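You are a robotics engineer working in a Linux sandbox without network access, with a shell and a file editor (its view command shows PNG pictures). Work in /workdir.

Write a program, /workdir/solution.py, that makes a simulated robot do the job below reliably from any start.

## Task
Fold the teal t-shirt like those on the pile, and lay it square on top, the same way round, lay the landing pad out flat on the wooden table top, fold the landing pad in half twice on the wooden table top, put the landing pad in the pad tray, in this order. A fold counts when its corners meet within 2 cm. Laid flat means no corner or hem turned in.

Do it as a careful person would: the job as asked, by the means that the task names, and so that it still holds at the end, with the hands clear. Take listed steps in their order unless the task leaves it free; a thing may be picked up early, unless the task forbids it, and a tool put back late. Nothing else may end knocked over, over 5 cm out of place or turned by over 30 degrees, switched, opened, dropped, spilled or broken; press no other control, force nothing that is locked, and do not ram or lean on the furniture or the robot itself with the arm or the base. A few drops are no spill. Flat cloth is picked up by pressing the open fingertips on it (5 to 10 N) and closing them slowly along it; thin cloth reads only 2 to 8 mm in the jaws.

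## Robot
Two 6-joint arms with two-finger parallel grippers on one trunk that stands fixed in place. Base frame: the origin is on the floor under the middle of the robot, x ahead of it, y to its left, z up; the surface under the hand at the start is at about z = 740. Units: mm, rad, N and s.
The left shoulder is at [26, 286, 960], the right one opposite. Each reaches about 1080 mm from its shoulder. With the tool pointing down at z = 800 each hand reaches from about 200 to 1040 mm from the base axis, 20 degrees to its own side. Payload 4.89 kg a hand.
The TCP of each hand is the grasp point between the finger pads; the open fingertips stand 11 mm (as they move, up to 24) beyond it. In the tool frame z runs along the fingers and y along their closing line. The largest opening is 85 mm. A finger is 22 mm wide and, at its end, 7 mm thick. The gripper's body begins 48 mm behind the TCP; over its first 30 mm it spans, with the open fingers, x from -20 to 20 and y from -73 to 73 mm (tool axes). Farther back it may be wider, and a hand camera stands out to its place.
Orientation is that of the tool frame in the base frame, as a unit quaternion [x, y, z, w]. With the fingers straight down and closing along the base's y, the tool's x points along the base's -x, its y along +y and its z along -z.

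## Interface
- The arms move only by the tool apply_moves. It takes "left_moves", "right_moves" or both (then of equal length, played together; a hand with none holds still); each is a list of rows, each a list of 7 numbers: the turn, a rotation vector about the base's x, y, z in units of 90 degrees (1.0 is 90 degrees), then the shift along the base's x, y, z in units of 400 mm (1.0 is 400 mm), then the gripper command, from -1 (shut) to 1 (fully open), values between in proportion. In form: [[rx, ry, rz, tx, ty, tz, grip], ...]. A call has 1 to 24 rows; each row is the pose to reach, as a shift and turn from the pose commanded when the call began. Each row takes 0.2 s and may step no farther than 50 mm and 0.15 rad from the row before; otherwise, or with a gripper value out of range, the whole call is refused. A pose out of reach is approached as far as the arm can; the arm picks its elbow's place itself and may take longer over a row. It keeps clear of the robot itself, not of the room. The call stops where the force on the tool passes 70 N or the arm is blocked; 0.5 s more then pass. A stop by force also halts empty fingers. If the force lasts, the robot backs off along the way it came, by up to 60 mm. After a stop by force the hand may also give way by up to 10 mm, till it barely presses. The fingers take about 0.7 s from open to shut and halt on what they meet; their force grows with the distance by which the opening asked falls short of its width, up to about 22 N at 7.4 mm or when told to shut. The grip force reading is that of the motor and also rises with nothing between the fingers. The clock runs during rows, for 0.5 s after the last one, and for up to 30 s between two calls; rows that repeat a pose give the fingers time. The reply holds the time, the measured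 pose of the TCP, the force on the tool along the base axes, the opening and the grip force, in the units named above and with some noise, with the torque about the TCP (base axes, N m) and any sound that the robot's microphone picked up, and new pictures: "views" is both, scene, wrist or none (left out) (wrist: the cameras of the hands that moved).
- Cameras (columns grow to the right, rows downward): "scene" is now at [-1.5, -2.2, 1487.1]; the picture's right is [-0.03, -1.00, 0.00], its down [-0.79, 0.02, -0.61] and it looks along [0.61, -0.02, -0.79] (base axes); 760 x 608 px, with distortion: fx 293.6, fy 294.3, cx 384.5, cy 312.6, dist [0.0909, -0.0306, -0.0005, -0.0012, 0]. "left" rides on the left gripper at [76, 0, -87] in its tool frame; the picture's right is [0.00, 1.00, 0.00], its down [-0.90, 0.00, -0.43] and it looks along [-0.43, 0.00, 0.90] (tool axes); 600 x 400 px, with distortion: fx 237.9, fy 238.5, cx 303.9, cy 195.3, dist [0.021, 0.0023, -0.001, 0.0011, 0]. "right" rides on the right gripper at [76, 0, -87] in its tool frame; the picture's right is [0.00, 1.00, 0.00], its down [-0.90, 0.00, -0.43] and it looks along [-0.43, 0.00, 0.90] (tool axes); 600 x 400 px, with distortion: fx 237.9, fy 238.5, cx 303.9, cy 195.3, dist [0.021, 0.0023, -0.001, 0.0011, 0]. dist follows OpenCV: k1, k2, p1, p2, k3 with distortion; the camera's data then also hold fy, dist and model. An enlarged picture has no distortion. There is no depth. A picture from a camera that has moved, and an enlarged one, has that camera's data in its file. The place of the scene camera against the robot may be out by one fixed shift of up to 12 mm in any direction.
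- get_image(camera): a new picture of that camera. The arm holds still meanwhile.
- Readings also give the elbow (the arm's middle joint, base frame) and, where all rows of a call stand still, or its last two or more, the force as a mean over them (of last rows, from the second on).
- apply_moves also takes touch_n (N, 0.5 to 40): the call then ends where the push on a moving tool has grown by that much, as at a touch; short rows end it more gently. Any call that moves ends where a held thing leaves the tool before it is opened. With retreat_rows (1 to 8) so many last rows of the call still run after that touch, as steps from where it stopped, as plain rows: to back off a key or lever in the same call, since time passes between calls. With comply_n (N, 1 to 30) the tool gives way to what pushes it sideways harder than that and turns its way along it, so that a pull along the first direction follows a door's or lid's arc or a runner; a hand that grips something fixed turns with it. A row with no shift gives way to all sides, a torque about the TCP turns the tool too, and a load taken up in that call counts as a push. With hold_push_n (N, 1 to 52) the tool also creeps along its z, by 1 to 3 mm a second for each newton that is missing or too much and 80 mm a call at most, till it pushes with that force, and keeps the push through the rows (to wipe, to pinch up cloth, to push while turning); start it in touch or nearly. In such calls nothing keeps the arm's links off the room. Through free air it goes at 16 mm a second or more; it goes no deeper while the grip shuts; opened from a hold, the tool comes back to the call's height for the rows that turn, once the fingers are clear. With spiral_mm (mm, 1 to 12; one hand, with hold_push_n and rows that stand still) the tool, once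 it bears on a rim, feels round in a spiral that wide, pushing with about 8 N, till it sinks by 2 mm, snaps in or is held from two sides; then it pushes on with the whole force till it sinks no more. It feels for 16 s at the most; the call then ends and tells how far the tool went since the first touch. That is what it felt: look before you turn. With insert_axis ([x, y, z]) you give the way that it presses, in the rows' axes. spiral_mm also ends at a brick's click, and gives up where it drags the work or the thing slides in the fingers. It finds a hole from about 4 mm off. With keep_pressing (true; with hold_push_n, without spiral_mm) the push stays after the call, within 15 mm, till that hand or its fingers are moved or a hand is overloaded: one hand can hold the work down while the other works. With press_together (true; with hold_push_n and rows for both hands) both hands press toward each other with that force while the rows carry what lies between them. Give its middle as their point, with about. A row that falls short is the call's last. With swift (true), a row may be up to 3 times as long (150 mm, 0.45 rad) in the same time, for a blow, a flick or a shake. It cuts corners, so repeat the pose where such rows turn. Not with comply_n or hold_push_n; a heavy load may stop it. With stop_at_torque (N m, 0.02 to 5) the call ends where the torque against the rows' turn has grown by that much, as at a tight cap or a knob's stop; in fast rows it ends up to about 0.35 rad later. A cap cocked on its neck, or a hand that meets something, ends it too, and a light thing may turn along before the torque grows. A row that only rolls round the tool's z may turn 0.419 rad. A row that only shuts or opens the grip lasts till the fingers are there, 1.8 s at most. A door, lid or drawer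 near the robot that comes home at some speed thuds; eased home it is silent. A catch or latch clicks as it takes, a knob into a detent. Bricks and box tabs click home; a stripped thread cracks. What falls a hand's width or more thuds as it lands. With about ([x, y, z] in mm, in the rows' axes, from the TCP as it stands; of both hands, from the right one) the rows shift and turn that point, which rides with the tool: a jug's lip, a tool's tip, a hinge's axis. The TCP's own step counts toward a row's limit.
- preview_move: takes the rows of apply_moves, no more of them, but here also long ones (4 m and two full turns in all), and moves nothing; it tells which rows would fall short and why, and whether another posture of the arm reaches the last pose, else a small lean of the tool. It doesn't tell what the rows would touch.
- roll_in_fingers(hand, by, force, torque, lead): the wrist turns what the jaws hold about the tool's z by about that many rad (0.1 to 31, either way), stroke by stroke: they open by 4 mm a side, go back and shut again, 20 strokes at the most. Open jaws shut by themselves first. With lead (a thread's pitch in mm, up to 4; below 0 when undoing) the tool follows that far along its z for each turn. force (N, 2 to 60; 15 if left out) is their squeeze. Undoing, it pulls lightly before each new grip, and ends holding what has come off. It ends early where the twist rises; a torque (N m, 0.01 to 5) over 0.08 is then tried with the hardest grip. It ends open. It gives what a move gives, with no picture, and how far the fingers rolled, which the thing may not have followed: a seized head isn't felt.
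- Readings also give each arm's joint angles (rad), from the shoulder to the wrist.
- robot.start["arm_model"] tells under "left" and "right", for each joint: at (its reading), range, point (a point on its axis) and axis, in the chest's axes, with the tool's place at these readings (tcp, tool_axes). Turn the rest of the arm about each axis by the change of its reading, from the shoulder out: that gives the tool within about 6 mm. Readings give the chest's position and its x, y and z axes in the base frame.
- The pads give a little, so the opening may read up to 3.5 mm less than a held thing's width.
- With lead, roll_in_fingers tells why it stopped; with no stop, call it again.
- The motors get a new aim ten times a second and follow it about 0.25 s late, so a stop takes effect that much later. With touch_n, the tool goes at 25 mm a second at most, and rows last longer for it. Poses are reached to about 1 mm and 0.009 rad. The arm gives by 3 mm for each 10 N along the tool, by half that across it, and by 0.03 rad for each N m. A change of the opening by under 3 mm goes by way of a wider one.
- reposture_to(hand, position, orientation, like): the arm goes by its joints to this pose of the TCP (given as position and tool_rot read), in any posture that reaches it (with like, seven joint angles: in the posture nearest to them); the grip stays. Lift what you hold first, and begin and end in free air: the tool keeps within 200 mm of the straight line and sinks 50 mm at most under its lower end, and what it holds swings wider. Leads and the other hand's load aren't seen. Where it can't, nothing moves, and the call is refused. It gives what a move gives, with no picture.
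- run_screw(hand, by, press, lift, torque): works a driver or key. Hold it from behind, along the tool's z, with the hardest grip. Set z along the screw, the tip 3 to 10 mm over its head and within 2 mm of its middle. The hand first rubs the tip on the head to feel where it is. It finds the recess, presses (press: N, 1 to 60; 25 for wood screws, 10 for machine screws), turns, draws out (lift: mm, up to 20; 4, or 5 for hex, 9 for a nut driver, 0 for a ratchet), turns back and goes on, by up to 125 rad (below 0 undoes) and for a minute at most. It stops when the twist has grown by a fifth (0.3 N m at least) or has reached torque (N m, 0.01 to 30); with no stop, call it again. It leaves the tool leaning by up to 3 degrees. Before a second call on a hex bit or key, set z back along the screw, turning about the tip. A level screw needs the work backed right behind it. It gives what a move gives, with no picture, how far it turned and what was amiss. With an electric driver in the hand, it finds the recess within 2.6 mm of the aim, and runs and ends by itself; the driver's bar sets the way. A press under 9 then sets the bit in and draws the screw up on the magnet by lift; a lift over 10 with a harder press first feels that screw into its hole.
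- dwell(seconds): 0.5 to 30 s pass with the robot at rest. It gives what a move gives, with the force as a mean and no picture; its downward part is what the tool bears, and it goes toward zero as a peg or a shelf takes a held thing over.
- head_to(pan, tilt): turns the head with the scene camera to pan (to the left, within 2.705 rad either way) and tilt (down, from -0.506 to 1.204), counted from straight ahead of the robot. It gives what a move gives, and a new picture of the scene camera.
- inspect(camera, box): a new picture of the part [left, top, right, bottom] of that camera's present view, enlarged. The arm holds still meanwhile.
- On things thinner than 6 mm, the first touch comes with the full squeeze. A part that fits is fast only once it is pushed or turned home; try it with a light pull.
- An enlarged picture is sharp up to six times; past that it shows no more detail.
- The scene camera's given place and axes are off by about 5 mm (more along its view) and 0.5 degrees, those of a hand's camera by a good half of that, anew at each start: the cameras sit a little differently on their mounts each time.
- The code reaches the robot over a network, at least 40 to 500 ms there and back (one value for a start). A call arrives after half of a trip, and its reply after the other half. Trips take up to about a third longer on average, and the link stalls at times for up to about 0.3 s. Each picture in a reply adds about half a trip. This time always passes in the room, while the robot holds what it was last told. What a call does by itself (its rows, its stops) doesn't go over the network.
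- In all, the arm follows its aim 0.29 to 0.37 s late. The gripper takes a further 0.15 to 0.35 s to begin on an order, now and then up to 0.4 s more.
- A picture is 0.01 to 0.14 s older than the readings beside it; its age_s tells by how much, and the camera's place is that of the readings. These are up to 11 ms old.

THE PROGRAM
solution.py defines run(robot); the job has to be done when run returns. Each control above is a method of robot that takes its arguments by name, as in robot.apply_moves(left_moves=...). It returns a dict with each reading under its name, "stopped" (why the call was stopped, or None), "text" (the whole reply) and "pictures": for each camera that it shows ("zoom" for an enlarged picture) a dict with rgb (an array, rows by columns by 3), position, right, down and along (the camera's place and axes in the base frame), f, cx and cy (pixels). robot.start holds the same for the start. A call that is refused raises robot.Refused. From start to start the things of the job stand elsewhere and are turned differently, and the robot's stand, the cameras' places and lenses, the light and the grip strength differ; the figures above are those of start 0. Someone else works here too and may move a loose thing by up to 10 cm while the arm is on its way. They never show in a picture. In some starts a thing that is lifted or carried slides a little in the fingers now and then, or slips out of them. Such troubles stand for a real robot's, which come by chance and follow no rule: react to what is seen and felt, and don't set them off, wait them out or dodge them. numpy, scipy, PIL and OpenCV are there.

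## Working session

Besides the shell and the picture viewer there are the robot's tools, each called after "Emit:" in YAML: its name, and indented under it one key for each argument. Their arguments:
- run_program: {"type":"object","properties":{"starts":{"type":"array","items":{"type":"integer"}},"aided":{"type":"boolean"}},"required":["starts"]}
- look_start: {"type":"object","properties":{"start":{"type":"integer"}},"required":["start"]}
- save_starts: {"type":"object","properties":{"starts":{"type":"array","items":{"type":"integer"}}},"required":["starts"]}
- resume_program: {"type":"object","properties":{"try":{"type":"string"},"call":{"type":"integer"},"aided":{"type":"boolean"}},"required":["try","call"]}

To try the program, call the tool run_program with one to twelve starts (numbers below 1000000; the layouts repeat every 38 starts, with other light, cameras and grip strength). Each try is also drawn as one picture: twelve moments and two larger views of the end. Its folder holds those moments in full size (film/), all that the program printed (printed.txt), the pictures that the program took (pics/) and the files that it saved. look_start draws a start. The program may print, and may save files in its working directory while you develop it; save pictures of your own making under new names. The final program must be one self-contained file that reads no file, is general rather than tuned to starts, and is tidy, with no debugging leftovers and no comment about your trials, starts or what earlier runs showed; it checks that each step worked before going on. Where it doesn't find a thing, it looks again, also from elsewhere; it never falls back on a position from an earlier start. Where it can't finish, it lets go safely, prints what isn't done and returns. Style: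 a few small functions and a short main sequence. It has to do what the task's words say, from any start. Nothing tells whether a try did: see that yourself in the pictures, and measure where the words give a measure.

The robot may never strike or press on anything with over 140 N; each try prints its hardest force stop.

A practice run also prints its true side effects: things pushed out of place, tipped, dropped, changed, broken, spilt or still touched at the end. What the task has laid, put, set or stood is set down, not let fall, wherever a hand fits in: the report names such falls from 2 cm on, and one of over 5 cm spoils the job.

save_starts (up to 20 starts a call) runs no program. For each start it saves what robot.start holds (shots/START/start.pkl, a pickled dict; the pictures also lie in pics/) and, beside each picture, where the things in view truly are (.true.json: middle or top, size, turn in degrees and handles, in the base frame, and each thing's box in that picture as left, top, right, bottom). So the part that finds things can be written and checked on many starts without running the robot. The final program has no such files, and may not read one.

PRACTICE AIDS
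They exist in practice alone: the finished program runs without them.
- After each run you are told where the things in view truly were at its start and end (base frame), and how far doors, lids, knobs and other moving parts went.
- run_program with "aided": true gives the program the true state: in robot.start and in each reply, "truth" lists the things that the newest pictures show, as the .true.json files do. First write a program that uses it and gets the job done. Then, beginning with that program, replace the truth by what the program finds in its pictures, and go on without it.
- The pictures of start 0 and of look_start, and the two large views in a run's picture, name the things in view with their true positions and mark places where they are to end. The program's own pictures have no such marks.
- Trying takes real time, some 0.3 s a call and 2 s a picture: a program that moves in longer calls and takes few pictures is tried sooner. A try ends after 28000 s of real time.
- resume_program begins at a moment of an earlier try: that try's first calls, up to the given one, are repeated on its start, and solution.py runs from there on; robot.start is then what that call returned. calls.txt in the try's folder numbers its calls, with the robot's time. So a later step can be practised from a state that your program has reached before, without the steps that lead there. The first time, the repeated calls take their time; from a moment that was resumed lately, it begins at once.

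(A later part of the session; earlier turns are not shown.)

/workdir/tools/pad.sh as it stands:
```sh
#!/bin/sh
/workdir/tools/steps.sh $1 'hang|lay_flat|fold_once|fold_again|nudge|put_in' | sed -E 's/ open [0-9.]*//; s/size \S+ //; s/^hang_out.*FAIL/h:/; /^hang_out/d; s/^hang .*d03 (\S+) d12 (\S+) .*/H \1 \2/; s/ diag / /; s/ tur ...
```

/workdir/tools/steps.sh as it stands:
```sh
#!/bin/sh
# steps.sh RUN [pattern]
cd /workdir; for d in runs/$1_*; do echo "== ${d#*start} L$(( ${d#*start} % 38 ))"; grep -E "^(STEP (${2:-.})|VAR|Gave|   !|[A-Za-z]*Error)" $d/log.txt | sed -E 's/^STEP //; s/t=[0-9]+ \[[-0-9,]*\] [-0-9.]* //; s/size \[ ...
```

Emit:
run_program:
  starts: [76,78,79,80,102,89,92,114,116,117,118,140]
  aided: true

```text
start 76: the program ran to its end; ended at 169 s after 95 calls; force stops 0; side effects: none; picture: runs/057_start76/film.png
truly, at the start (base frame, mm): teal t-shirt middle [606.0, -300.0, 742.0], its own corners (two of the hem, then the upper outer ends) [[375.0, -133.0, 742.0], [375.0, -466.0, 742.0], [721.0, -552.0, 743.0], [721.0, -47.0, 743.0]], the middle of its top edge [809.0, -300.0, 742.0], 100% lying open; landing pad middle [520.0, 118.0, 741.0], its own corners [[302.0, 285.0, 731.0], [355.0, -93.0, 741.0], [729.0, -44.0, 744.0], [675.0, 334.0, 741.0]], 100% lying open; wooden table top top [705.0, -300.0, 740.0], turned -90.0 degrees; pad tray top [910.0, 336.0, 744.0], turned -171.0 degrees
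truly, at the end (base frame, mm): teal t-shirt middle [538.0, -927.0, 771.0], its own corners (two of the hem, then the upper outer ends) [[458.0, -909.0, 742.0], [482.0, -1000.0, 742.0], [538.0, -989.0, 741.0], [529.0, -887.0, 741.0]], the middle of its top edge [593.0, -1006.0, 747.0], 20% lying open; landing pad middle [923.0, 315.0, 749.0], its own corners [[862.0, 200.0, 764.0], [863.0, 217.0, 745.0], [860.0, 211.0, 746.0], [858.0, 205.0, 748.0]], 27% lying open; wooden table top top [705.0, -300.0, 740.0], turned -90.0 degrees; pad tray top [910.0, 336.0, 744.0], turned -171.0 degrees; folded teal t-shirt middle [545.0, -704.0, 771.0], turned -89.0 degrees; folded teal t-shirt middle [555.0, -700.0, 750.0], turned -91.0 degrees

start 78: the program ran to its end; ended at 206 s after 95 calls; force stops 0; side effects: none; picture: runs/057_start78/film.png
truly, at the start (base frame, mm): teal t-shirt middle [506.0, -150.0, 742.0], its own corners (two of the hem, then the upper outer ends) [[275.0, 17.0, 742.0], [275.0, -317.0, 742.0], [621.0, -402.0, 743.0], [621.0, 102.0, 743.0]], the middle of its top edge [709.0, -150.0, 742.0], 100% lying open; landing pad middle [399.0, 246.0, 740.0], its own corners [[210.0, 445.0, 731.0], [207.0, 63.0, 728.0], [581.0, 54.0, 747.0], [586.0, 435.0, 741.0]], 100% lying open; wooden table top top [605.0, -150.0, 740.0], turned -90.0 degrees; pad tray top [803.0, 288.0, 744.0], turned -163.0 degrees; pad tray middle [803.0, 288.0, 757.0], turned -163.0 degrees; folded teal t-shirt middle [445.0, -555.0, 771.0], turned -89.0 degrees; folded teal t-shirt middle [455.0, -551.0, 750.0], turned -91.0 degrees
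truly, at the end (base frame, mm): teal t-shirt middle [432.0, -795.0, 773.0], its own corners (two of the hem, then the upper outer ends) [[375.0, -775.0, 741.0], [330.0, -826.0, 742.0], [438.0, -863.0, 741.0], [408.0, -727.0, 741.0]], the middle of its top edge [451.0, -728.0, 745.0], 18% lying open; landing pad middle [810.0, 277.0, 748.0], its own corners [[746.0, 159.0, 747.0], [749.0, 175.0, 745.0], [733.0, 178.0, 746.0], [766.0, 162.0, 745.0]], 28% lying open; wooden table top top [605.0, -150.0, 740.0], turned -90.0 degrees; pad tray top [803.0, 288.0, 744.0], turned -163.0 degrees; folded teal t-shirt middle [445.0, -555.0, 771.0], turned -89.0 degrees; folded teal t-shirt middle [455.0, -551.0, 750.0], turned -91.0 degrees

start 79: the program ran to its end; ended at 192 s after 95 calls; force stops 0; side effects: none; picture: runs/057_start79/film.png
truly, at the start (base frame, mm): teal t-shirt middle [606.0, -150.0, 742.0], its own corners (two of the hem, then the upper outer ends) [[375.0, 17.0, 742.0], [375.0, -316.0, 742.0], [721.0, -402.0, 743.0], [721.0, 102.0, 743.0]], the middle of its top edge [809.0, -150.0, 742.0], 100% lying open; landing pad middle [483.0, 261.0, 739.0], its own corners [[313.0, 435.0, 686.0], [313.0, 56.0, 731.0], [686.0, 92.0, 748.0], [644.0, 471.0, 741.0]], 100% lying open; wooden table top top [705.0, -150.0, 740.0], turned -90.0 degrees; pad tray top [868.0, 253.0, 744.0], turned 1.0 degrees; pad tray middle [868.0, 253.0, 757.0], turned 1.0 degrees; folded teal t-shirt middle [545.0, -555.0, 771.0], turned -89.0 degrees; folded teal t-shirt middle [555.0, -551.0, 750.0], turned -91.0 degrees
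truly, at the end (base frame, mm): teal t-shirt middle [540.0, -780.0, 778.0], its own corners (two of the hem, then the upper outer ends) [[490.0, -846.0, 742.0], [447.0, -835.0, 742.0], [578.0, -883.0, 741.0], [539.0, -815.0, 741.0]], the middle of its top edge [525.0, -743.0, 742.0], 18% lying open; landing pad middle [874.0, 260.0, 750.0], its own corners [[996.0, 198.0, 746.0], [926.0, 160.0, 745.0], [932.0, 149.0, 746.0], [949.0, 160.0, 747.0]], 30% lying open; wooden table top top [705.0, -150.0, 740.0], turned -90.0 degrees; pad tray top [868.0, 253.0, 744.0], turned 1.0 degrees; folded teal t-shirt middle [545.0, -555.0, 771.0], turned -89.0 degrees; folded teal t-shirt middle [555.0, -551.0, 750.0], turned -91.0 degrees

start 80: the program ran to its end; ended at 177 s after 95 calls; force stops 0; side effects: none; picture: runs/057_start80/film.png
truly, at the start (base frame, mm): teal t-shirt middle [606.0, -300.0, 742.0], its own corners (two of the hem, then the upper outer ends) [[375.0, -133.0, 742.0], [375.0, -466.0, 742.0], [721.0, -552.0, 743.0], [721.0, -47.0, 742.0]], the middle of its top edge [809.0, -300.0, 742.0], 100% lying open; landing pad middle [531.0, 105.0, 741.0], its own corners [[324.0, 289.0, 741.0], [350.0, -92.0, 741.0], [727.0, -72.0, 746.0], [702.0, 308.0, 741.0]], 100% lying open; wooden table top top [705.0, -300.0, 740.0], turned -90.0 degrees; pad tray top [895.0, 173.0, 744.0], turned -64.0 degrees; pad tray middle [895.0, 173.0, 757.0], turned -64.0 degrees; folded teal t-shirt middle [545.0, -704.0, 771.0], turned -89.0 degrees; folded teal t-shirt middle [555.0, -700.0, 750.0], turned -91.0 degrees
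truly, at the end (base frame, mm): teal t-shirt middle [535.0, -945.0, 776.0], its own corners (two of the hem, then the upper outer ends) [[485.0, -920.0, 741.0], [451.0, -993.0, 742.0], [546.0, -1042.0, 741.0], [527.0, -848.0, 741.0]], the middle of its top edge [630.0, -914.0, 742.0], 20% lying open; landing pad middle [908.0, 165.0, 749.0], its own corners [[875.0, 36.0, 747.0], [863.0, 59.0, 745.0], [870.0, 49.0, 746.0], [880.0, 41.0, 745.0]], 27% lying open; wooden table top top [705.0, -300.0, 740.0], turned -90.0 degrees; pad tray top [895.0, 173.0, 744.0], turned -64.0 degrees; folded teal t-shirt middle [545.0, -704.0, 771.0], turned -89.0 degrees; folded teal t-shirt middle [555.0, -700.0, 750.0], turned -91.0 degrees

start 102: the program ran to its end; ended at 268 s after 145 calls; force stops 0; side effects: none; picture: runs/057_start102/film.png
truly, at the start (base frame, mm): teal t-shirt middle [656.0, -150.0, 742.0], its own corners (two of the hem, then the upper outer ends) [[425.0, 17.0, 742.0], [425.0, -316.0, 742.0], [771.0, -402.0, 743.0], [771.0, 102.0, 743.0]], the middle of its top edge [859.0, -150.0, 742.0], 100% lying open; landing pad middle [526.0, 272.0, 737.0], its own corners [[388.0, 513.0, 741.0], [364.0, 145.0, 656.0], [652.0, 39.0, 741.0], [752.0, 408.0, 741.0]], 98% lying open; wooden table top top [755.0, -150.0, 740.0], turned -90.0 degrees; pad tray top [966.0, 351.0, 744.0], turned 84.0 degrees; pad tray middle [966.0, 351.0, 757.0], turned 84.0 degrees
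truly, at the end (base frame, mm): teal t-shirt middle [585.0, -796.0, 778.0], its own corners (two of the hem, then the upper outer ends) [[534.0, -745.0, 747.0], [516.0, -840.0, 741.0], [575.0, -839.0, 741.0], [589.0, -719.0, 741.0]], the middle of its top edge [619.0, -832.0, 741.0], 18% lying open; landing pad middle [978.0, 345.0, 749.0], its own corners [[1078.0, 260.0, 751.0], [1056.0, 256.0, 745.0], [1052.0, 245.0, 745.0], [1064.0, 266.0, 747.0]], 27% lying open; wooden table top top [755.0, -150.0, 740.0], turned -90.0 degrees; pad tray top [966.0, 351.0, 744.0], turned 84.0 degrees; folded teal t-shirt middle [595.0, -555.0, 771.0], turned -89.0 degrees; folded teal t-shirt middle [605.0, -551.0, 750.0], turned -91.0 degrees

start 89: the program ran to its end; ended at 175 s after 95 calls; force stops 0; side effects: none; picture: runs/057_start89/film.png
truly, at the start (base frame, mm): teal t-shirt middle [656.0, -150.0, 742.0], its own corners (two of the hem, then the upper outer ends) [[425.0, 17.0, 742.0], [425.0, -316.0, 742.0], [771.0, -402.0, 743.0], [771.0, 102.0, 743.0]], the middle of its top edge [859.0, -150.0, 742.0], 100% lying open; landing pad middle [537.0, 264.0, 739.0], its own corners [[363.0, 434.0, 687.0], [367.0, 57.0, 738.0], [742.0, 98.0, 748.0], [695.0, 477.0, 741.0]], 100% lying open; wooden table top top [755.0, -150.0, 740.0], turned -90.0 degrees; pad tray top [918.0, 357.0, 744.0], turned -106.0 degrees; folded teal t-shirt middle [595.0, -555.0, 771.0], turned -89.0 degrees; folded teal t-shirt middle [605.0, -551.0, 750.0], turned -91.0 degrees
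truly, at the end (base frame, mm): teal t-shirt middle [584.0, -767.0, 766.0], its own corners (two of the hem, then the upper outer ends) [[540.0, -809.0, 741.0], [497.0, -853.0, 742.0], [580.0, -817.0, 741.0], [593.0, -741.0, 741.0]], the middle of its top edge [627.0, -861.0, 755.0], 23% lying open; landing pad middle [924.0, 365.0, 749.0], its own corners [[987.0, 247.0, 749.0], [980.0, 252.0, 745.0], [977.0, 253.0, 746.0], [998.0, 329.0, 748.0]], 26% lying open; wooden table top top [755.0, -150.0, 740.0], turned -90.0 degrees; pad tray top [918.0, 357.0, 744.0], turned -106.0 degrees; folded teal t-shirt middle [595.0, -555.0, 771.0], turned -89.0 degrees; folded teal t-shirt middle [605.0, -551.0, 750.0], turned -91.0 degrees

start 92: the program ran to its end; ended at 184 s after 104 calls; force stops 1, the hardest at 70 N; side effects: none; picture: runs/057_start92/film.png
truly, at the start (base frame, mm): teal t-shirt middle [606.0, -200.0, 742.0], its own corners (two of the hem, then the upper outer ends) [[375.0, -33.0, 742.0], [375.0, -366.0, 742.0], [721.0, -452.0, 743.0], [721.0, 52.0, 743.0]], the middle of its top edge [809.0, -200.0, 742.0], 100% lying open; landing pad middle [511.0, 218.0, 741.0], its own corners [[309.0, 405.0, 733.0], [327.0, 24.0, 741.0], [705.0, 38.0, 751.0], [685.0, 418.0, 741.0]], 100% lying open; wooden table top top [705.0, -200.0, 740.0], turned -90.0 degrees; pad tray top [870.0, 402.0, 744.0], turned 13.0 degrees
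truly, at the end (base frame, mm): teal t-shirt middle [539.0, -787.0, 773.0], its own corners (two of the hem, then the upper outer ends) [[501.0, -788.0, 742.0], [478.0, -845.0, 742.0], [540.0, -849.0, 741.0], [507.0, -725.0, 741.0]], the middle of its top edge [630.0, -832.0, 742.0], 21% lying open; landing pad middle [877.0, 385.0, 750.0], its own corners [[857.0, 268.0, 764.0], [801.0, 292.0, 745.0], [800.0, 288.0, 747.0], [829.0, 274.0, 746.0]], 28% lying open; wooden table top top [705.0, -200.0, 740.0], turned -90.0 degrees; pad tray top [870.0, 402.0, 744.0], turned 13.0 degrees; folded teal t-shirt middle [545.0, -605.0, 771.0], turned -89.0 degrees; folded teal t-shirt middle [555.0, -601.0, 750.0], turned -91.0 degrees

start 114: the program ran to its end; ended at 199 s after 95 calls; force stops 0; side effects: none; picture: runs/057_start114/film.png
truly, at the start (base frame, mm): teal t-shirt middle [606.0, -300.0, 742.0], its own corners (two of the hem, then the upper outer ends) [[375.0, -133.0, 742.0], [375.0, -466.0, 742.0], [721.0, -552.0, 743.0], [721.0, -47.0, 743.0]], the middle of its top edge [809.0, -300.0, 742.0], 100% lying open; landing pad middle [520.0, 118.0, 741.0], its own corners [[302.0, 285.0, 731.0], [355.0, -93.0, 741.0], [729.0, -44.0, 744.0], [675.0, 334.0, 741.0]], 100% lying open; wooden table top top [705.0, -300.0, 740.0], turned -90.0 degrees; pad tray top [910.0, 336.0, 744.0], turned -171.0 degrees; folded teal t-shirt middle [545.0, -704.0, 771.0], turned -89.0 degrees
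truly, at the end (base frame, mm): teal t-shirt middle [537.0, -925.0, 775.0], its own corners (two of the hem, then the upper outer ends) [[468.0, -904.0, 742.0], [458.0, -1000.0, 742.0], [537.0, -996.0, 741.0], [529.0, -893.0, 741.0]], the middle of its top edge [562.0, -981.0, 753.0], 18% lying open; landing pad middle [922.0, 337.0, 750.0], its own corners [[863.0, 225.0, 747.0], [819.0, 270.0, 745.0], [844.0, 229.0, 745.0], [877.0, 240.0, 747.0]], 28% lying open; wooden table top top [705.0, -300.0, 740.0], turned -90.0 degrees; pad tray top [910.0, 336.0, 744.0], turned -171.0 degrees; folded teal t-shirt middle [545.0, -704.0, 771.0], turned -89.0 degrees; folded teal t-shirt middle [555.0, -700.0, 750.0], turned -91.0 degrees

start 116: the program ran to its end; ended at 192 s after 95 calls; force stops 0; side effects: none; picture: runs/057_start116/film.png
truly, at the start (base frame, mm): teal t-shirt middle [506.0, -150.0, 742.0], its own corners (two of the hem, then the upper outer ends) [[275.0, 17.0, 742.0], [275.0, -317.0, 742.0], [621.0, -402.0, 743.0], [621.0, 102.0, 743.0]], the middle of its top edge [709.0, -150.0, 742.0], 100% lying open; landing pad middle [399.0, 246.0, 740.0], its own corners [[210.0, 445.0, 731.0], [207.0, 63.0, 728.0], [581.0, 54.0, 747.0], [586.0, 435.0, 741.0]], 100% lying open; wooden table top top [605.0, -150.0, 740.0], turned -90.0 degrees; pad tray top [803.0, 288.0, 744.0], turned -163.0 degrees; pad tray middle [803.0, 288.0, 757.0], turned -163.0 degrees
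truly, at the end (base frame, mm): teal t-shirt middle [439.0, -778.0, 778.0], its own corners (two of the hem, then the upper outer ends) [[390.0, -777.0, 742.0], [347.0, -852.0, 742.0], [456.0, -861.0, 741.0], [425.0, -733.0, 741.0]], the middle of its top edge [458.0, -744.0, 750.0], 19% lying open; landing pad middle [808.0, 296.0, 749.0], its own corners [[722.0, 198.0, 751.0], [739.0, 196.0, 745.0], [722.0, 202.0, 746.0], [732.0, 201.0, 748.0]], 26% lying open; wooden table top top [605.0, -150.0, 740.0], turned -90.0 degrees; pad tray top [803.0, 288.0, 744.0], turned -163.0 degrees; folded teal t-shirt middle [445.0, -555.0, 771.0], turned -89.0 degrees; folded teal t-shirt middle [455.0, -551.0, 750.0], turned -91.0 degrees

start 117: the program ran to its end; ended at 163 s after 96 calls; force stops 0; side effects: none; picture: runs/057_start117/film.png
truly, at the start (base frame, mm): teal t-shirt middle [606.0, -150.0, 742.0], its own corners (two of the hem, then the upper outer ends) [[375.0, 17.0, 742.0], [375.0, -316.0, 742.0], [721.0, -402.0, 743.0], [721.0, 102.0, 743.0]], the middle of its top edge [809.0, -150.0, 742.0], 100% lying open; landing pad middle [483.0, 261.0, 739.0], its own corners [[313.0, 435.0, 686.0], [313.0, 56.0, 731.0], [686.0, 92.0, 748.0], [644.0, 471.0, 741.0]], 100% lying open; wooden table top top [705.0, -150.0, 740.0], turned -90.0 degrees; pad tray top [868.0, 253.0, 744.0], turned 1.0 degrees; pad tray middle [868.0, 253.0, 757.0], turned 1.0 degrees; folded teal t-shirt middle [545.0, -555.0, 771.0], turned -89.0 degrees; folded teal t-shirt middle [555.0, -551.0, 750.0], turned -91.0 degrees
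truly, at the end (base frame, mm): teal t-shirt middle [539.0, -774.0, 771.0], its own corners (two of the hem, then the upper outer ends) [[447.0, -754.0, 741.0], [451.0, -831.0, 742.0], [509.0, -837.0, 741.0], [517.0, -735.0, 741.0]], the middle of its top edge [637.0, -788.0, 742.0], 20% lying open; landing pad middle [872.0, 262.0, 748.0], its own corners [[977.0, 173.0, 748.0], [958.0, 177.0, 745.0], [954.0, 174.0, 746.0], [959.0, 171.0, 747.0]], 28% lying open; wooden table top top [705.0, -150.0, 740.0], turned -90.0 degrees; pad tray top [868.0, 253.0, 744.0], turned 1.0 degrees; folded teal t-shirt middle [545.0, -555.0, 771.0], turned -89.0 degrees; folded teal t-shirt middle [555.0, -551.0, 750.0], turned -91.0 degrees

start 118: the program ran to its end; ended at 159 s after 95 calls; force stops 0; side effects: none; picture: runs/057_start118/film.png
truly, at the start (base frame, mm): teal t-shirt middle [606.0, -300.0, 742.0], its own corners (two of the hem, then the upper outer ends) [[375.0, -133.0, 742.0], [375.0, -467.0, 742.0], [721.0, -552.0, 743.0], [721.0, -48.0, 742.0]], the middle of its top edge [809.0, -300.0, 742.0], 100% lying open; landing pad middle [531.0, 105.0, 741.0], its own corners [[324.0, 289.0, 741.0], [350.0, -92.0, 741.0], [727.0, -73.0, 746.0], [702.0, 308.0, 741.0]], 100% lying open; wooden table top top [705.0, -300.0, 740.0], turned -90.0 degrees; pad tray top [895.0, 173.0, 744.0], turned -64.0 degrees; pad tray middle [895.0, 173.0, 757.0], turned -64.0 degrees
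truly, at the end (base frame, mm): teal t-shirt middle [536.0, -928.0, 775.0], its own corners (two of the hem, then the upper outer ends) [[479.0, -914.0, 741.0], [455.0, -984.0, 742.0], [561.0, -1027.0, 741.0], [512.0, -888.0, 741.0]], the middle of its top edge [571.0, -858.0, 744.0], 20% lying open; landing pad middle [899.0, 176.0, 749.0], its own corners [[828.0, 68.0, 751.0], [842.0, 69.0, 745.0], [825.0, 71.0, 746.0], [843.0, 69.0, 748.0]], 27% lying open; wooden table top top [705.0, -300.0, 740.0], turned -90.0 degrees; pad tray top [895.0, 173.0, 744.0], turned -64.0 degrees; folded teal t-shirt middle [545.0, -705.0, 771.0], turned -89.0 degrees; folded teal t-shirt middle [555.0, -701.0, 750.0], turned -91.0 degrees

start 140: the program ran to its end; ended at 168 s after 94 calls; force stops 0; side effects: none; picture: runs/057_start140/film.png
truly, at the start (base frame, mm): teal t-shirt middle [656.0, -150.0, 742.0], its own corners (two of the hem, then the upper outer ends) [[425.0, 17.0, 742.0], [425.0, -316.0, 742.0], [771.0, -402.0, 743.0], [771.0, 102.0, 743.0]], the middle of its top edge [859.0, -150.0, 742.0], 100% lying open; landing pad middle [526.0, 272.0, 737.0], its own corners [[388.0, 513.0, 741.0], [364.0, 145.0, 656.0], [652.0, 39.0, 741.0], [752.0, 408.0, 741.0]], 98% lying open; wooden table top top [755.0, -150.0, 740.0], turned -90.0 degrees; pad tray top [966.0, 351.0, 744.0], turned 84.0 degrees; pad tray middle [966.0, 351.0, 757.0], turned 84.0 degrees
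truly, at the end (base frame, mm): teal t-shirt middle [586.0, -762.0, 767.0], its own corners (two of the hem, then the upper outer ends) [[521.0, -785.0, 742.0], [544.0, -836.0, 742.0], [596.0, -851.0, 741.0], [561.0, -744.0, 741.0]], the middle of its top edge [669.0, -835.0, 760.0], 22% lying open; landing pad middle [978.0, 366.0, 749.0], its own corners [[1086.0, 295.0, 745.0], [1058.0, 272.0, 745.0], [1052.0, 254.0, 745.0], [1059.0, 284.0, 748.0]], 29% lying open; wooden table top top [755.0, -150.0, 740.0], turned -90.0 degrees; pad tray top [966.0, 351.0, 744.0], turned 84.0 degrees; folded teal t-shirt middle [595.0, -555.0, 771.0], turned -89.0 degrees; folded teal t-shirt middle [605.0, -551.0, 750.0], turned -91.0 degrees
```

```bash
cd /workdir; tools/pad.sh 057 | sed -E 's/ \[3[0-9,]*\] \[5[0-9,]*\]//'
```

```text
102 L26 (42,17,-2,1,0,0,0,-0.6,-0.6)  z35 FAIL  [313,373,369,330] [525,447] z17 FAIL  [370,370,371,371] [529,520] z10 H [-12,23,0] [-8,6,-3] pairs [18,4] [4,2] max 19 T [[-7,-1],[18,-10],[-15,-12]] max 33 TRAY [[-11,3],[11,-7],[6,-22]] max 31 
114 L0 (62,8,2,-2,50,0,0,-0.6,-0.6)  z4 H [-2,12,3] [-2,-23,35] pairs [17,4] [-24,42] max 48 T [[24,-41],[60,-31],[18,-35]] max 68 TRAY [[18,-44],[52,-39],[36,-52]] max 65 
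116 L2 (17,17,1,-4,0,0,0,-0.6,-0.6)  z4 H [-8,23,4] [-14,14,-14] pairs [24,5] [12,-5] max 24 T [[-15,6],[-10,1],[-34,2]] max 34 TRAY [[-14,11],[-5,7],[-16,7]] max 18 FAIL the pad is not inside the tray Gave up the pad is not inside the tray 
117 L3 (17,17,6,1,0,0,0,-0.6,-0.6)  z4 H [-7,11,-9] [-12,4,-3] pairs [7,-9] [4,-1] max 12 T [[-7,3],[-9,-1],[-32,-1]] max 32 TRAY [[-3,4],[-6,-1],[-4,-19]] max 23 
118 L4 (17,17,-5,1,110,0,0,-0.6,-0.6)  z5 H [-11,21,5] [-12,9,-6] pairs [24,39] [5,2] max 46 T [[-13,4],[-1,-6],[-18,-3]] max 22 TRAY [[-14,9],[1,0],[-13,5]] max 18 
140 L26 (42,42,-2,1,0,0,0,-0.6,-0.6)  z15 H [-25,26,1] [-16,12,-3] pairs [15,1] [11,-1] max 16 T [[-13,2],[17,0],[-12,0]] max 30 TRAY [[-18,4],[12,0],[26,-26]] max 53 
76 L0 (17,17,-5,1,0,-0.6,0.6,-0.6,0.1)  z10 H [-16,9,-8] [-13,2,0] pairs [7,-3] [2,8] max 9 T [[-4,-6],[-8,-11],[-25,-12]] max 28 TRAY [[-4,-5],[-7,-11],[-4,-17]] max 26 
78 L2 (17,17,-5,1,0,0,0,-0.6,0.3)  z6 H [-26,25,5] [-10,5,-5] pairs [15,5] [4,2] max 16 T [[-13,5],[12,-17],[-10,-16]] max 33 TRAY [[-14,8],[12,-18],[-8,-14]] max 37 
79 L3 (17,17,-5,1,50,-0.6,0.6,-0.6,-0.6)  z6 H [-8,11,2] [-21,2,2] pairs [8,9] [0,12] max 12 T [[-1,-12],[15,-25],[-3,-18]] max 29 TRAY [[-11,-6],[0,-23],[37,-71]] max 81 
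80 L4 (17,17,-5,1,50,-0.6,0.6,-0.8,0.3)  z5 H [-14,13,-3] [-14,3,0] pairs [8,3] [-2,16] max 16 T [[2,-15],[10,-26],[-6,-24]] max 28 TRAY [[2,-12],[8,-24],[1,-26]] max 26 
89 L13 (62,17,0,1,0,0,0,-0.6,-0.6)  z4 H [-13,34,2] [-4,6,-6] pairs [19,-1] [5,-2] max 19 T [[-5,3],[74,11],[-14,-6]] max 90 TRAY [[0,3],[79,3],[-3,-8]] max 83 
92 L16 (42,8,0,-2,50,0,0,-0.6,-0.6) h: in    ! call 47  7 (left hand) 70 N  z5 H [-2,21,3] [-8,9,-5] pairs [10,3] [5,7] max 10 T [[-5,-7],[21,-26],[-5,-24]] max 33 TRAY [[-2,-4],[23,-24],[49,-36]] max 64 
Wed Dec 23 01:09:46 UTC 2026
```

```bash
cd /workdir; ls; wc -l src/*; cat src/00_head* src/10_arms* src/20_eye*
```

```text
__pycache__
dev
my
old
pics
runs
shots
solution.py
src
start0
tools
  109 src/00_head.py
  176 src/10_arms.py
  157 src/20_eye.py
  142 src/30_cloth.py
   72 src/40_shirt.py
  122 src/50_flat.py
   86 src/60_fold.py
   32 src/70_job.py
  896 total
"""Folds the t-shirt onto the pile; lays the landing pad out, folds it twice and puts it in its tray.

Every fold is made alike: two hands pinch the cloth on the fold line, lift it till it hangs, and lay it down again.
"""
import itertools

import cv2
import numpy as np
from scipy import ndimage
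from scipy.optimize import least_squares
from scipy.spatial.transform import Rotation as Rot

HANDS = ("left", "right")
SIDE = {"left": 1, "right": -1}
SHOULDER = {hand: np.array([60.0, 420.0 * side, 960.0]) for hand, side in SIDE.items()}
UP = np.array([0.0, 0.0, 1.0])
QUARTER = np.pi / 2
TABLE = 740.0               # height of the table top
TIP = 24.0                  # shut fingertips beyond the TCP
REACH = 803.0               # usable stretch from shoulder to wrist
PAD_SIDE = 380.0
BARE_CORNER = 108.0         # from a corner of the pad to its print
PILE_TOP = 42.0
TRAY_RIM = 35.0
TRAY_FLOOR = 4.0
MEET = 20.0                 # corners this close count as meeting


class Failed(Exception):
    """A step did not work out."""


def require(condition, otherwise):
    if not condition:
        raise Failed(otherwise)


# ---------------------------------------------------------------- geometry

def unit(angle):
    return np.array([np.cos(angle), np.sin(angle)])


def heading(v):
    return float(np.arctan2(v[1], v[0]))


def wrap(angle, period=2 * np.pi):
    return (angle + period / 2) % period - period / 2


def area(outline):
    return cv2.contourArea(np.float32(outline))


def hull(outline):
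    return cv2.convexHull(np.float32(outline))[:, 0]


def depth(outline, point):
    """How far the point lies inside the outline."""
    return cv2.pointPolygonTest(np.float32(outline), (float(point[0]), float(point[1])), True)


def evenly(outline, step=3.0):
    ring = np.vstack([outline, outline[:1]])
    way = np.r_[0, np.cumsum(np.linalg.norm(np.diff(ring, axis=0), axis=1))]
    return np.stack([np.interp(np.arange(0, way[-1] + 1e-6, step), way, axis) for axis in ring.T], 1)


class Frame:
    """A rectangle on the table: u runs along its angle, v to the left of that."""

    def __init__(self, centre, angle, size=(0, 0)):
        self.centre, self.angle, self.size = np.array(centre, float), angle, np.array(size, float)
        self.axes = np.array([unit(angle), unit(angle + QUARTER)])

    @classmethod
    def fitted(cls, outline, near):
        """The rectangle that follows an outline's sides, with u the direction closest to `near`."""
        chords = (outline - np.roll(outline, 12, 0)) @ [1, 1j]
        axes = cls((0, 0), near + wrap(np.angle((chords ** 4).sum()) / 4 - near, QUARTER))
        low, high = np.percentile(axes.local(outline), [5, 95], axis=0)
        return cls(axes.at(*(low + high) / 2), axes.angle, high - low)

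    def at(self, u, v=0.0):
        return self.centre + (u, v) @ self.axes

    def local(self, points):
        return (points - self.centre) @ self.axes.T

    def turned(self, quarters):
        return Frame(self.centre, self.angle + quarters * QUARTER, np.roll(self.size, quarters))

    def lengthwise(self):
        """The same rectangle with u along its long side, away from the robot."""
        return self.turned(-1 if self.angle > 0 else 1) if self.size[1] > 1.4 * self.size[0] else self

    def edges(self, outline, u):
        """The v of the outline's left and right edge at u."""
        local = self.local(outline)
        off = np.abs(local[:, 0] - u)
        across = local[off < off.min() + 5, 1]
        return np.array([across.max(), across.min()])

    def rim(self):
        return evenly(self.centre + np.array([(1, 1), (-1, 1), (-1, -1), (1, -1)]) * self.size / 2 @ self.axes, 24)


# ---------------------------------------------------------------- arms

def pose(xy, height, yaw=0.0, lean=(0, 0), opening=0.0):
    """Fingertips at xy and height over the table; the wrist leans toward `lean` (rad)."""
    return np.array([xy[0], xy[1], height, yaw, lean[0], lean[1], opening], float)


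def moved(p, by=(0, 0, 0), opening=None):
    return np.r_[p[:3] + by, p[3:6], p[6] if opening is None else opening]


def shortfall(opening):
    """How far open fingertips stay short of shut ones."""
    return 13 * (opening / 85) ** 2.3


def rotation(p):
    return Rot.from_rotvec([-p[5], p[4], 0]) * Rot.from_quat([-np.sin(p[3] / 2), np.cos(p[3] / 2), 0, 0])


def tcp(p):
    return p[:3] + TABLE * UP - rotation(p).apply(TIP * UP)


def arm_shape(hand, p):
    """The arm's stretch, its pan angle and balls (x, y, z, radius) that cover its links."""
    tx, ty, tz = rotation(p).as_matrix().T
    base = SHOULDER[hand]
    tip = p[:3] + TABLE * UP
    wrist = tip - 266 * tz
    span = max(np.hypot(*(wrist - base)[:2]), 135)
    pan = heading(wrist - base) + SIDE[hand] * np.arcsin(134 / span)
    out, left = np.r_[unit(pan), 0], np.r_[unit(pan + np.pi / 2), 0]
    inward = -SIDE[hand] * left
    link = np.cross(tz, left)
    link /= np.linalg.norm(link)
    knuckle = wrist - 100 * link
    far, high = (knuckle - base) @ out, (knuckle - base)[2]
    stretch = np.hypot(far, high)
    rise = np.arctan2(high, far) + np.arccos(np.clip((stretch ** 2 + 425 ** 2 - 392 ** 2) / (850 * stretch), -1, 1))
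    elbow = base + 425 * (np.cos(rise) * out + np.sin(rise) * UP)
    rods = [(base - 120 * UP, base, 70, 3), (base, base + 150 * inward, 90, 3),
            (base + 138 * inward, elbow + 138 * inward, 64, 9), (elbow, elbow + 150 * inward, 98, 3),
            (elbow, knuckle - 127 * inward, 44, 9), (knuckle - 145 * inward, knuckle, 44, 4),
            (knuckle - 20 * link, wrist, 44, 4), (wrist - 20 * tz, tip - 110 * tz, 44, 5),
            (tip - 90 * tz - 42 * ty, tip - 90 * tz + 42 * ty, 26, 3),
            (tip - 115 * tz + 50 * tx, tip - 115 * tz + 80 * tx, 25, 2), (tip - 50 * tz, tip - 12 * tz, 18, 2)]
    balls = [np.c_[np.linspace(a, b, n), np.full(n, r)] for a, b, r, n in rods]
    return stretch, pan, np.vstack(balls)


def reaching(hand, p):
    """The pose, leaned toward the shoulder as far as it takes to reach it."""
    home = SHOULDER[hand][:2] - p[:2]
    p = p.copy()
    for _ in range(40):
        if arm_shape(hand, p)[0] <= REACH:
            break
        p[4:6] += 0.03 * home / np.linalg.norm(home)
    return p


def arm_gap(step):
    a, b = (arm_shape(h, step[h])[2] for h in HANDS)
    return (np.linalg.norm(a[:, None, :3] - b[None, :, :3], axis=2) - a[:, None, 3] - b[None, :, 3]).min()


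def eased(step, gap=15):
    """The step, with the wrists leaned so that the arms reach it and keep apart."""
    for lean in np.arange(0, 0.5, 0.04):
        poses = {h: reaching(h, p + pose((0, 0), 0, 0, (0, SIDE[h] * lean))) for h, p in step.items()}
        if len(poses) < 2 or arm_gap(poses) > gap:
            break
    return poses


def straight(start, end, pace):
    """The rows from one step to another."""
    change = {h: end[h] - start[h] for h in start}
    n = int(max(max(np.linalg.norm(d[:3]) / pace, np.linalg.norm(d[3:6]) / 0.11) for d in change.values())) + 1
    return [{h: start[h] + change[h] * (i + 1) / n for h in start} for i in range(n)]


def feasible(step, spare=70):
    """Whether the two arms can take these poses with little leaning."""
    for hand, p in step.items():
        stretch, pan, balls = arm_shape(hand, p)
        cramped = np.linalg.norm(p[:2] - SHOULDER[hand][:2]) < 308 or stretch < 180 + 45 * np.linalg.norm(p[4:6])
        low = (balls[3:-7] @ (0, 0, 1, -1)).min() < TABLE + 30
        if cramped or low or stretch > REACH + spare + 0.2 * p[2] or abs(p[3] - pan) > 3:
            return False
    return arm_gap({h: reaching(h, p) for h, p in step.items()}) > 15


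def parked(hand, aside=0):
    return pose((560 - aside, 580 + aside if hand == "left" else -680 - aside / 2), 300)


class Arms:
    """Moves the hands through poses, each step given as {hand: pose}."""

    def __init__(self, robot):
        self.robot, self.state, self.laden = robot, robot.start, {}
        self.grip = {h: self.opening(h) if self.opening(h) > 18 else 0.0 for h in HANDS}

    def opening(self, hand):
        return self.state[hand + "_opening"]

    def at(self, hand):
        rot = Rot.from_quat(self.state[hand + "_tool_rot"])
        back = -rot.apply(UP)
        lean = back[:2] / np.sinc(np.arccos(min(back[2], 1.0)) / np.pi)
        ahead = (Rot.from_rotvec([lean[1], -lean[0], 0]) * rot).apply([-1, 0, 0])
        tip = np.array(self.state[hand + "_position"]) - TIP * back
        pan = -SIDE[hand] * self.state[hand + "_joint angles"][0]
        return pose(tip, tip[2] - TABLE, pan + wrap(heading(ahead) - pan), lean, self.grip[hand])

    def play(self, rows, **options):
        moves = {}
        for h in rows[0]:
            now = self.at(h)
            moves[h + "_moves"] = [np.r_[(rotation(r[h]) * rotation(now).inv()).as_rotvec() / (np.pi / 2),
                                         (tcp(r[h]) - tcp(now)) / 400,
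                                         np.clip(r[h][6] / 42.5 - 1, -1, 1)].tolist() for r in rows]
        self.state = self.robot.apply_moves(**moves, **options)
        self.grip.update({h: p[6] for h, p in rows[-1].items()})

    def go(self, *steps, pace=42):
        """Runs through the steps at `pace` mm a row, and goes on if cloth slips from a hand."""
        rows = [{h: self.at(h) for h in steps[0]}]
        for step in steps:
            way = straight(rows[-1], eased(step), pace)
            if len(step) == 2 and min(map(arm_gap, way)) < 10:
                way = straight(rows[-1], eased(min(way, key=arm_gap), 30), pace)
                way += straight(way[-1], eased(step), pace)
            rows += way
        del rows[0]
        while rows:
            self.play(rows[:24])
            misses = [max(np.linalg.norm((self.at(h) - p)[:6] * np.repeat([1, 150], 3)) for h, p in row.items())
                      for row in rows[:24]]
            if "left the tool" in (self.state["stopped"] or ""):
                return self.go(*rows[np.argmin(misses):], pace=pace + 1)
            require(not self.state["stopped"] and misses[-1] < 16, "an arm was held up")
            rows = rows[24:]

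    def park(self, aside=0):
        """Takes the hands out of the head camera's view."""
        self.put_down()
        risen = {h: pose(p, max(p[2], 150), p[3]) for h, p in zip(HANDS, map(self.at, HANDS))}
        if any(np.linalg.norm((risen[h] - parked(h, aside))[:3]) > 10 for h in HANDS):
            self.go(risen, {h: parked(h, aside) for h in HANDS})

    def holding(self, hands):
        return all(self.opening(h) > 0.8 for h in hands)

    def tension(self):
        """The pull of what is stretched between the hands."""
        pull = np.subtract(self.state["right_wrist_force"], self.state["left_wrist_force"])
        return pull[:2] @ unit(heading(self.at("left") - self.at("right"))) / 2

    def let_go(self, opening, hands=HANDS):
        opened = {h: moved(self.at(h), opening=opening) for h in self.laden if h in hands}
        self.laden = {h: self.at(h) for h in self.laden if h not in hands}
        self.play([opened])
        self.go({h: moved(p, -rotation(p).apply(40 * UP)) for h, p in opened.items()}, pace=15)

    def put_down(self):
        """Takes whatever the hands hold back to where it lay, lowers it till they touch, and lets go."""
        if self.laden:
            self.go({h: np.r_[p[:2], self.at(h)[2], p[3:6], 0] for h, p in self.laden.items()})
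            now = {h: self.at(h) for h in self.laden}
            self.play(straight(now, {h: moved(p, min(15 - p[2], 0) * UP) for h, p in now.items()}, 20), touch_n=4)
            self.let_go(50)


# ---------------------------------------------------------------- pictures

# log(red / green) and log(blue / green), counted from those of the wood
TINTS = {"wood": (0, 0), "face": (0.43, -0.49), "back": (0.43, -0.17), "grey": (-0.22, 0.35),
         "teal": (-0.8, 0.42), "blue": (-0.69, 0.9), "joint": (-0.58, 0.57)}
COLOURS = {"t-shirt": ["teal"], "pad": ["face", "back"], "tray": ["blue"]}


def project(cam, points):
    seen = (np.asarray(points, float) - cam["position"]) @ np.c_[cam["right"], cam["down"], cam["along"]]
    flat = seen[..., :2] / np.maximum(seen[..., 2:], 1)
    k1, k2 = cam.get("dist", (0, 0))[:2]
    r2 = np.minimum((flat ** 2).sum(-1, keepdims=True), 2)
    return flat * (1 + k1 * r2 + k2 * r2 ** 2) * cam["f"] + (cam["cx"], cam["cy"])


def raised(xy, height):
    xy = np.atleast_2d(xy)
    return np.c_[xy, np.full(len(xy), TABLE + height)]


def corrected(cam, error):
    turn = Rot.from_rotvec(error[3:])
    return {**cam, "position": cam["position"] + error[:3], **{k: turn.apply(cam[k]) for k in ("right", "down", "along")}}


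def morph(mask, how, size):
    return cv2.morphologyEx(np.uint8(mask), how, cv2.getStructuringElement(cv2.MORPH_ELLIPSE, (size | 1, size | 1)))


class View:
    """An undistorted picture with its pixels sorted by colour."""

    def __init__(self, cam):
        self.cam = cam
        self.logs = np.log(cv2.GaussianBlur(np.float32(cam["rgb"]), (0, 0), 1) + 4)
        tint = self.logs[..., ::2] - self.logs[..., 1:2]
        wood = np.abs(tint - (0.24, -0.39)).max(-1) < 0.16
        tint -= np.median(tint[wood], 0) if wood.any() else (0.24, -0.39)
        self.light = self.logs[..., 1] - np.median(self.logs[wood | ~wood.any(), 1])
        self.kind = np.argmin([np.linalg.norm(tint - t, axis=-1) for t in TINTS.values()], 0)
        self.kind[self.mask("wood") & (self.light < -0.9)] = list(TINTS).index("grey")

    def mask(self, *tints):
        return np.isin(self.kind, [list(TINTS).index(t) for t in tints])

    def shows(self, tints, places, height=0):
        """Which of these places on the table show one of the tints."""
        pixels = project(self.cam, raised(places, height))
        return ndimage.map_coordinates(np.uint8(self.mask(*tints)), pixels.T[::-1], order=0) > 0

    def on_plane(self, pixels, height):
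        c = self.cam
        flat = (np.atleast_2d(pixels) - (c["cx"], c["cy"])) / c["f"]
        rays = flat @ [c["right"], c["down"]] + c["along"]
        return c["position"][:2] + rays[:, :2] * (TABLE + height - c["position"][2]) / np.minimum(rays[:, 2:], -0.05)

    def traced(self, mask, height, least):
        """The outlines in mm of a mask's patches of at least that area, the largest first."""
        found = sorted(cv2.findContours(mask, cv2.RETR_EXTERNAL, cv2.CHAIN_APPROX_NONE)[0], key=cv2.contourArea)
        outlines = [self.on_plane(c[:, 0], height) for c in found[::-1]]
        return [evenly(o) for o in outlines if area(o) > least and np.linalg.norm(o.mean(0)) < 1400]

    def outlines(self, tints, height, least=12000):
        """The outlines of the patches of these tints with their white print."""
        mask = morph(self.mask(*tints), cv2.MORPH_OPEN, 3)
        white = self.mask("grey") & (self.light > 0) & morph(mask, cv2.MORPH_DILATE, int(self.cam["f"] / 22))
        if "face" in tints:
            mask = morph(mask | morph(white, cv2.MORPH_OPEN, 3), cv2.MORPH_CLOSE, 7)
        return self.traced(mask, height, least)

    def layers(self, height):
        """The outlines of the stretches of the pad's face that no edge crosses."""
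        light = self.logs[..., :2].mean(-1)
        edges = ndimage.gaussian_gradient_magnitude(light - ndimage.gaussian_filter(light, 4), 1) > 6 / self.cam["f"]
        return self.traced(morph(self.mask("face") & ~edges, cv2.MORPH_OPEN, 7), height, 300)


class Eye:
    """Finds things on the table in enlarged pictures."""

    def __init__(self, robot, arms):
        self.robot, self.arms, self.error, self.pan = robot, arms, np.zeros(6), None

    def turn(self, pan):
        if pan != self.pan:
            self.pan, self.scene = pan, self.robot.head_to(pan=pan - 0.1, tilt=0.92)["pictures"]["scene"]

    def look(self, places=None, height=0):
        size = np.array(self.scene["rgb"].shape[1::-1])
        box = np.r_[0, 0, size]
        if places is not None:
            pixels = project(self.scene, raised(places, height))
            low = np.clip(pixels.min(0) - 25, 0, size - 60)
            box = np.r_[low, np.clip(pixels.max(0) + 25, low + 60, size)]
        zoom = self.robot.inspect(camera="scene", box=box.astype(int).tolist())["pictures"]["zoom"]
        return View(corrected(zoom, self.error))

    def from_hand(self, hand, box=(0, 0, 600, 400)):
        return View(self.robot.inspect(camera=hand, box=list(box))["pictures"]["zoom"])

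    def find(self, thing, height, near=None):
        """The outline of a thing: the patch of its colour that is nearest to a place, or else the largest."""
        for aside, pan in ((0, 0), (200, 0), (200, 0.45), (200, -0.45)):
            self.arms.park(aside)
            self.turn(pan)
            patches = self.look().outlines(COLOURS[thing], height)
            patches = [o for o in patches if near is None or depth(o, near) > -90]
            if not patches:
                continue
            rough = patches[0] if near is None else max(patches, key=lambda o: depth(o, near))
            self.view = self.look(rough, height)
            patches = [o for o in self.view.outlines(COLOURS[thing], height) if depth(hull(o), rough.mean(0)) > 0]
            if patches:
                return patches[0]
        raise Failed(f"the {thing} is nowhere to be seen")

    def confirm(self, outline, height):
        """Makes sure that no bare table shows where a thing was seen."""
        inward = outline.mean(0) - outline
        inside = outline + 10 * inward / np.linalg.norm(inward, axis=1, keepdims=True)
        inside = [p for p in inside if depth(outline, p) > 5]
        require(self.look(outline, height).shows(["wood"], inside, height).mean() < 0.11, "something has been moved")

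    def fingertip(self, p):
        """The camera, the end of the dark fingers at pose p, and the pixel where it shows."""
        view = self.look(Frame(p[:2], 0, (120, 120)).rim(), p[2])
        end = p[:3] + TABLE * UP + rotation(p).apply([11, 0, -7])
        at, back = project(view.cam, [end, end - rotation(p).apply(UP)])
        steps = np.array([at - back, (at - back)[::-1] * (-1, 1)])
        light = view.logs.max(-1)
        pixels = np.stack(np.indices(light.shape)[::-1], -1)
        ahead, aside = np.moveaxis((pixels - at) @ np.linalg.inv(steps), -1, 0)
        near = (np.abs(aside) < 45) & (np.abs(ahead + 10) < 45)
        dark = (light < np.percentile(light[near], 3) + 0.4) & ~view.mask("teal", "blue")
        dark = near & (morph(dark, cv2.MORPH_OPEN, 7) > 0)
        if not dark.any():
            return None
        last = np.percentile(ahead[dark], 99.5)
        middle = np.percentile(aside[dark & (ahead > last - 10)], [3, 97]).mean()
        return view.cam, end, at + (last, middle) @ steps

    def calibrate(self):
        """Finds how the head camera sits on its mount, from where it sees the fingertips."""
        self.turn(0)
        sights = []
        for spots in (((720, 200), (720, -400)), ((470, 130), (520, -330)), ((480, -80), (740, -240))):
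            self.arms.go({h: pose(xy, 90, heading(xy), 0.45 * unit(heading(xy))) for h, xy in zip(HANDS, spots)})
            sights += filter(None, (self.fingertip(self.arms.at(h)) for h in HANDS))
        scale = np.repeat([8, 0.008], 3)

        def misfit(e):
            return np.concatenate([e] + [(project(corrected(c, e * scale), p) - seen) * 1000 / c["f"] for c, p, seen in sights])
        rough = least_squares(misfit, np.zeros(6), loss="soft_l1").x
        self.error += least_squares(misfit, rough, loss="cauchy", f_scale=2).x * scale
```

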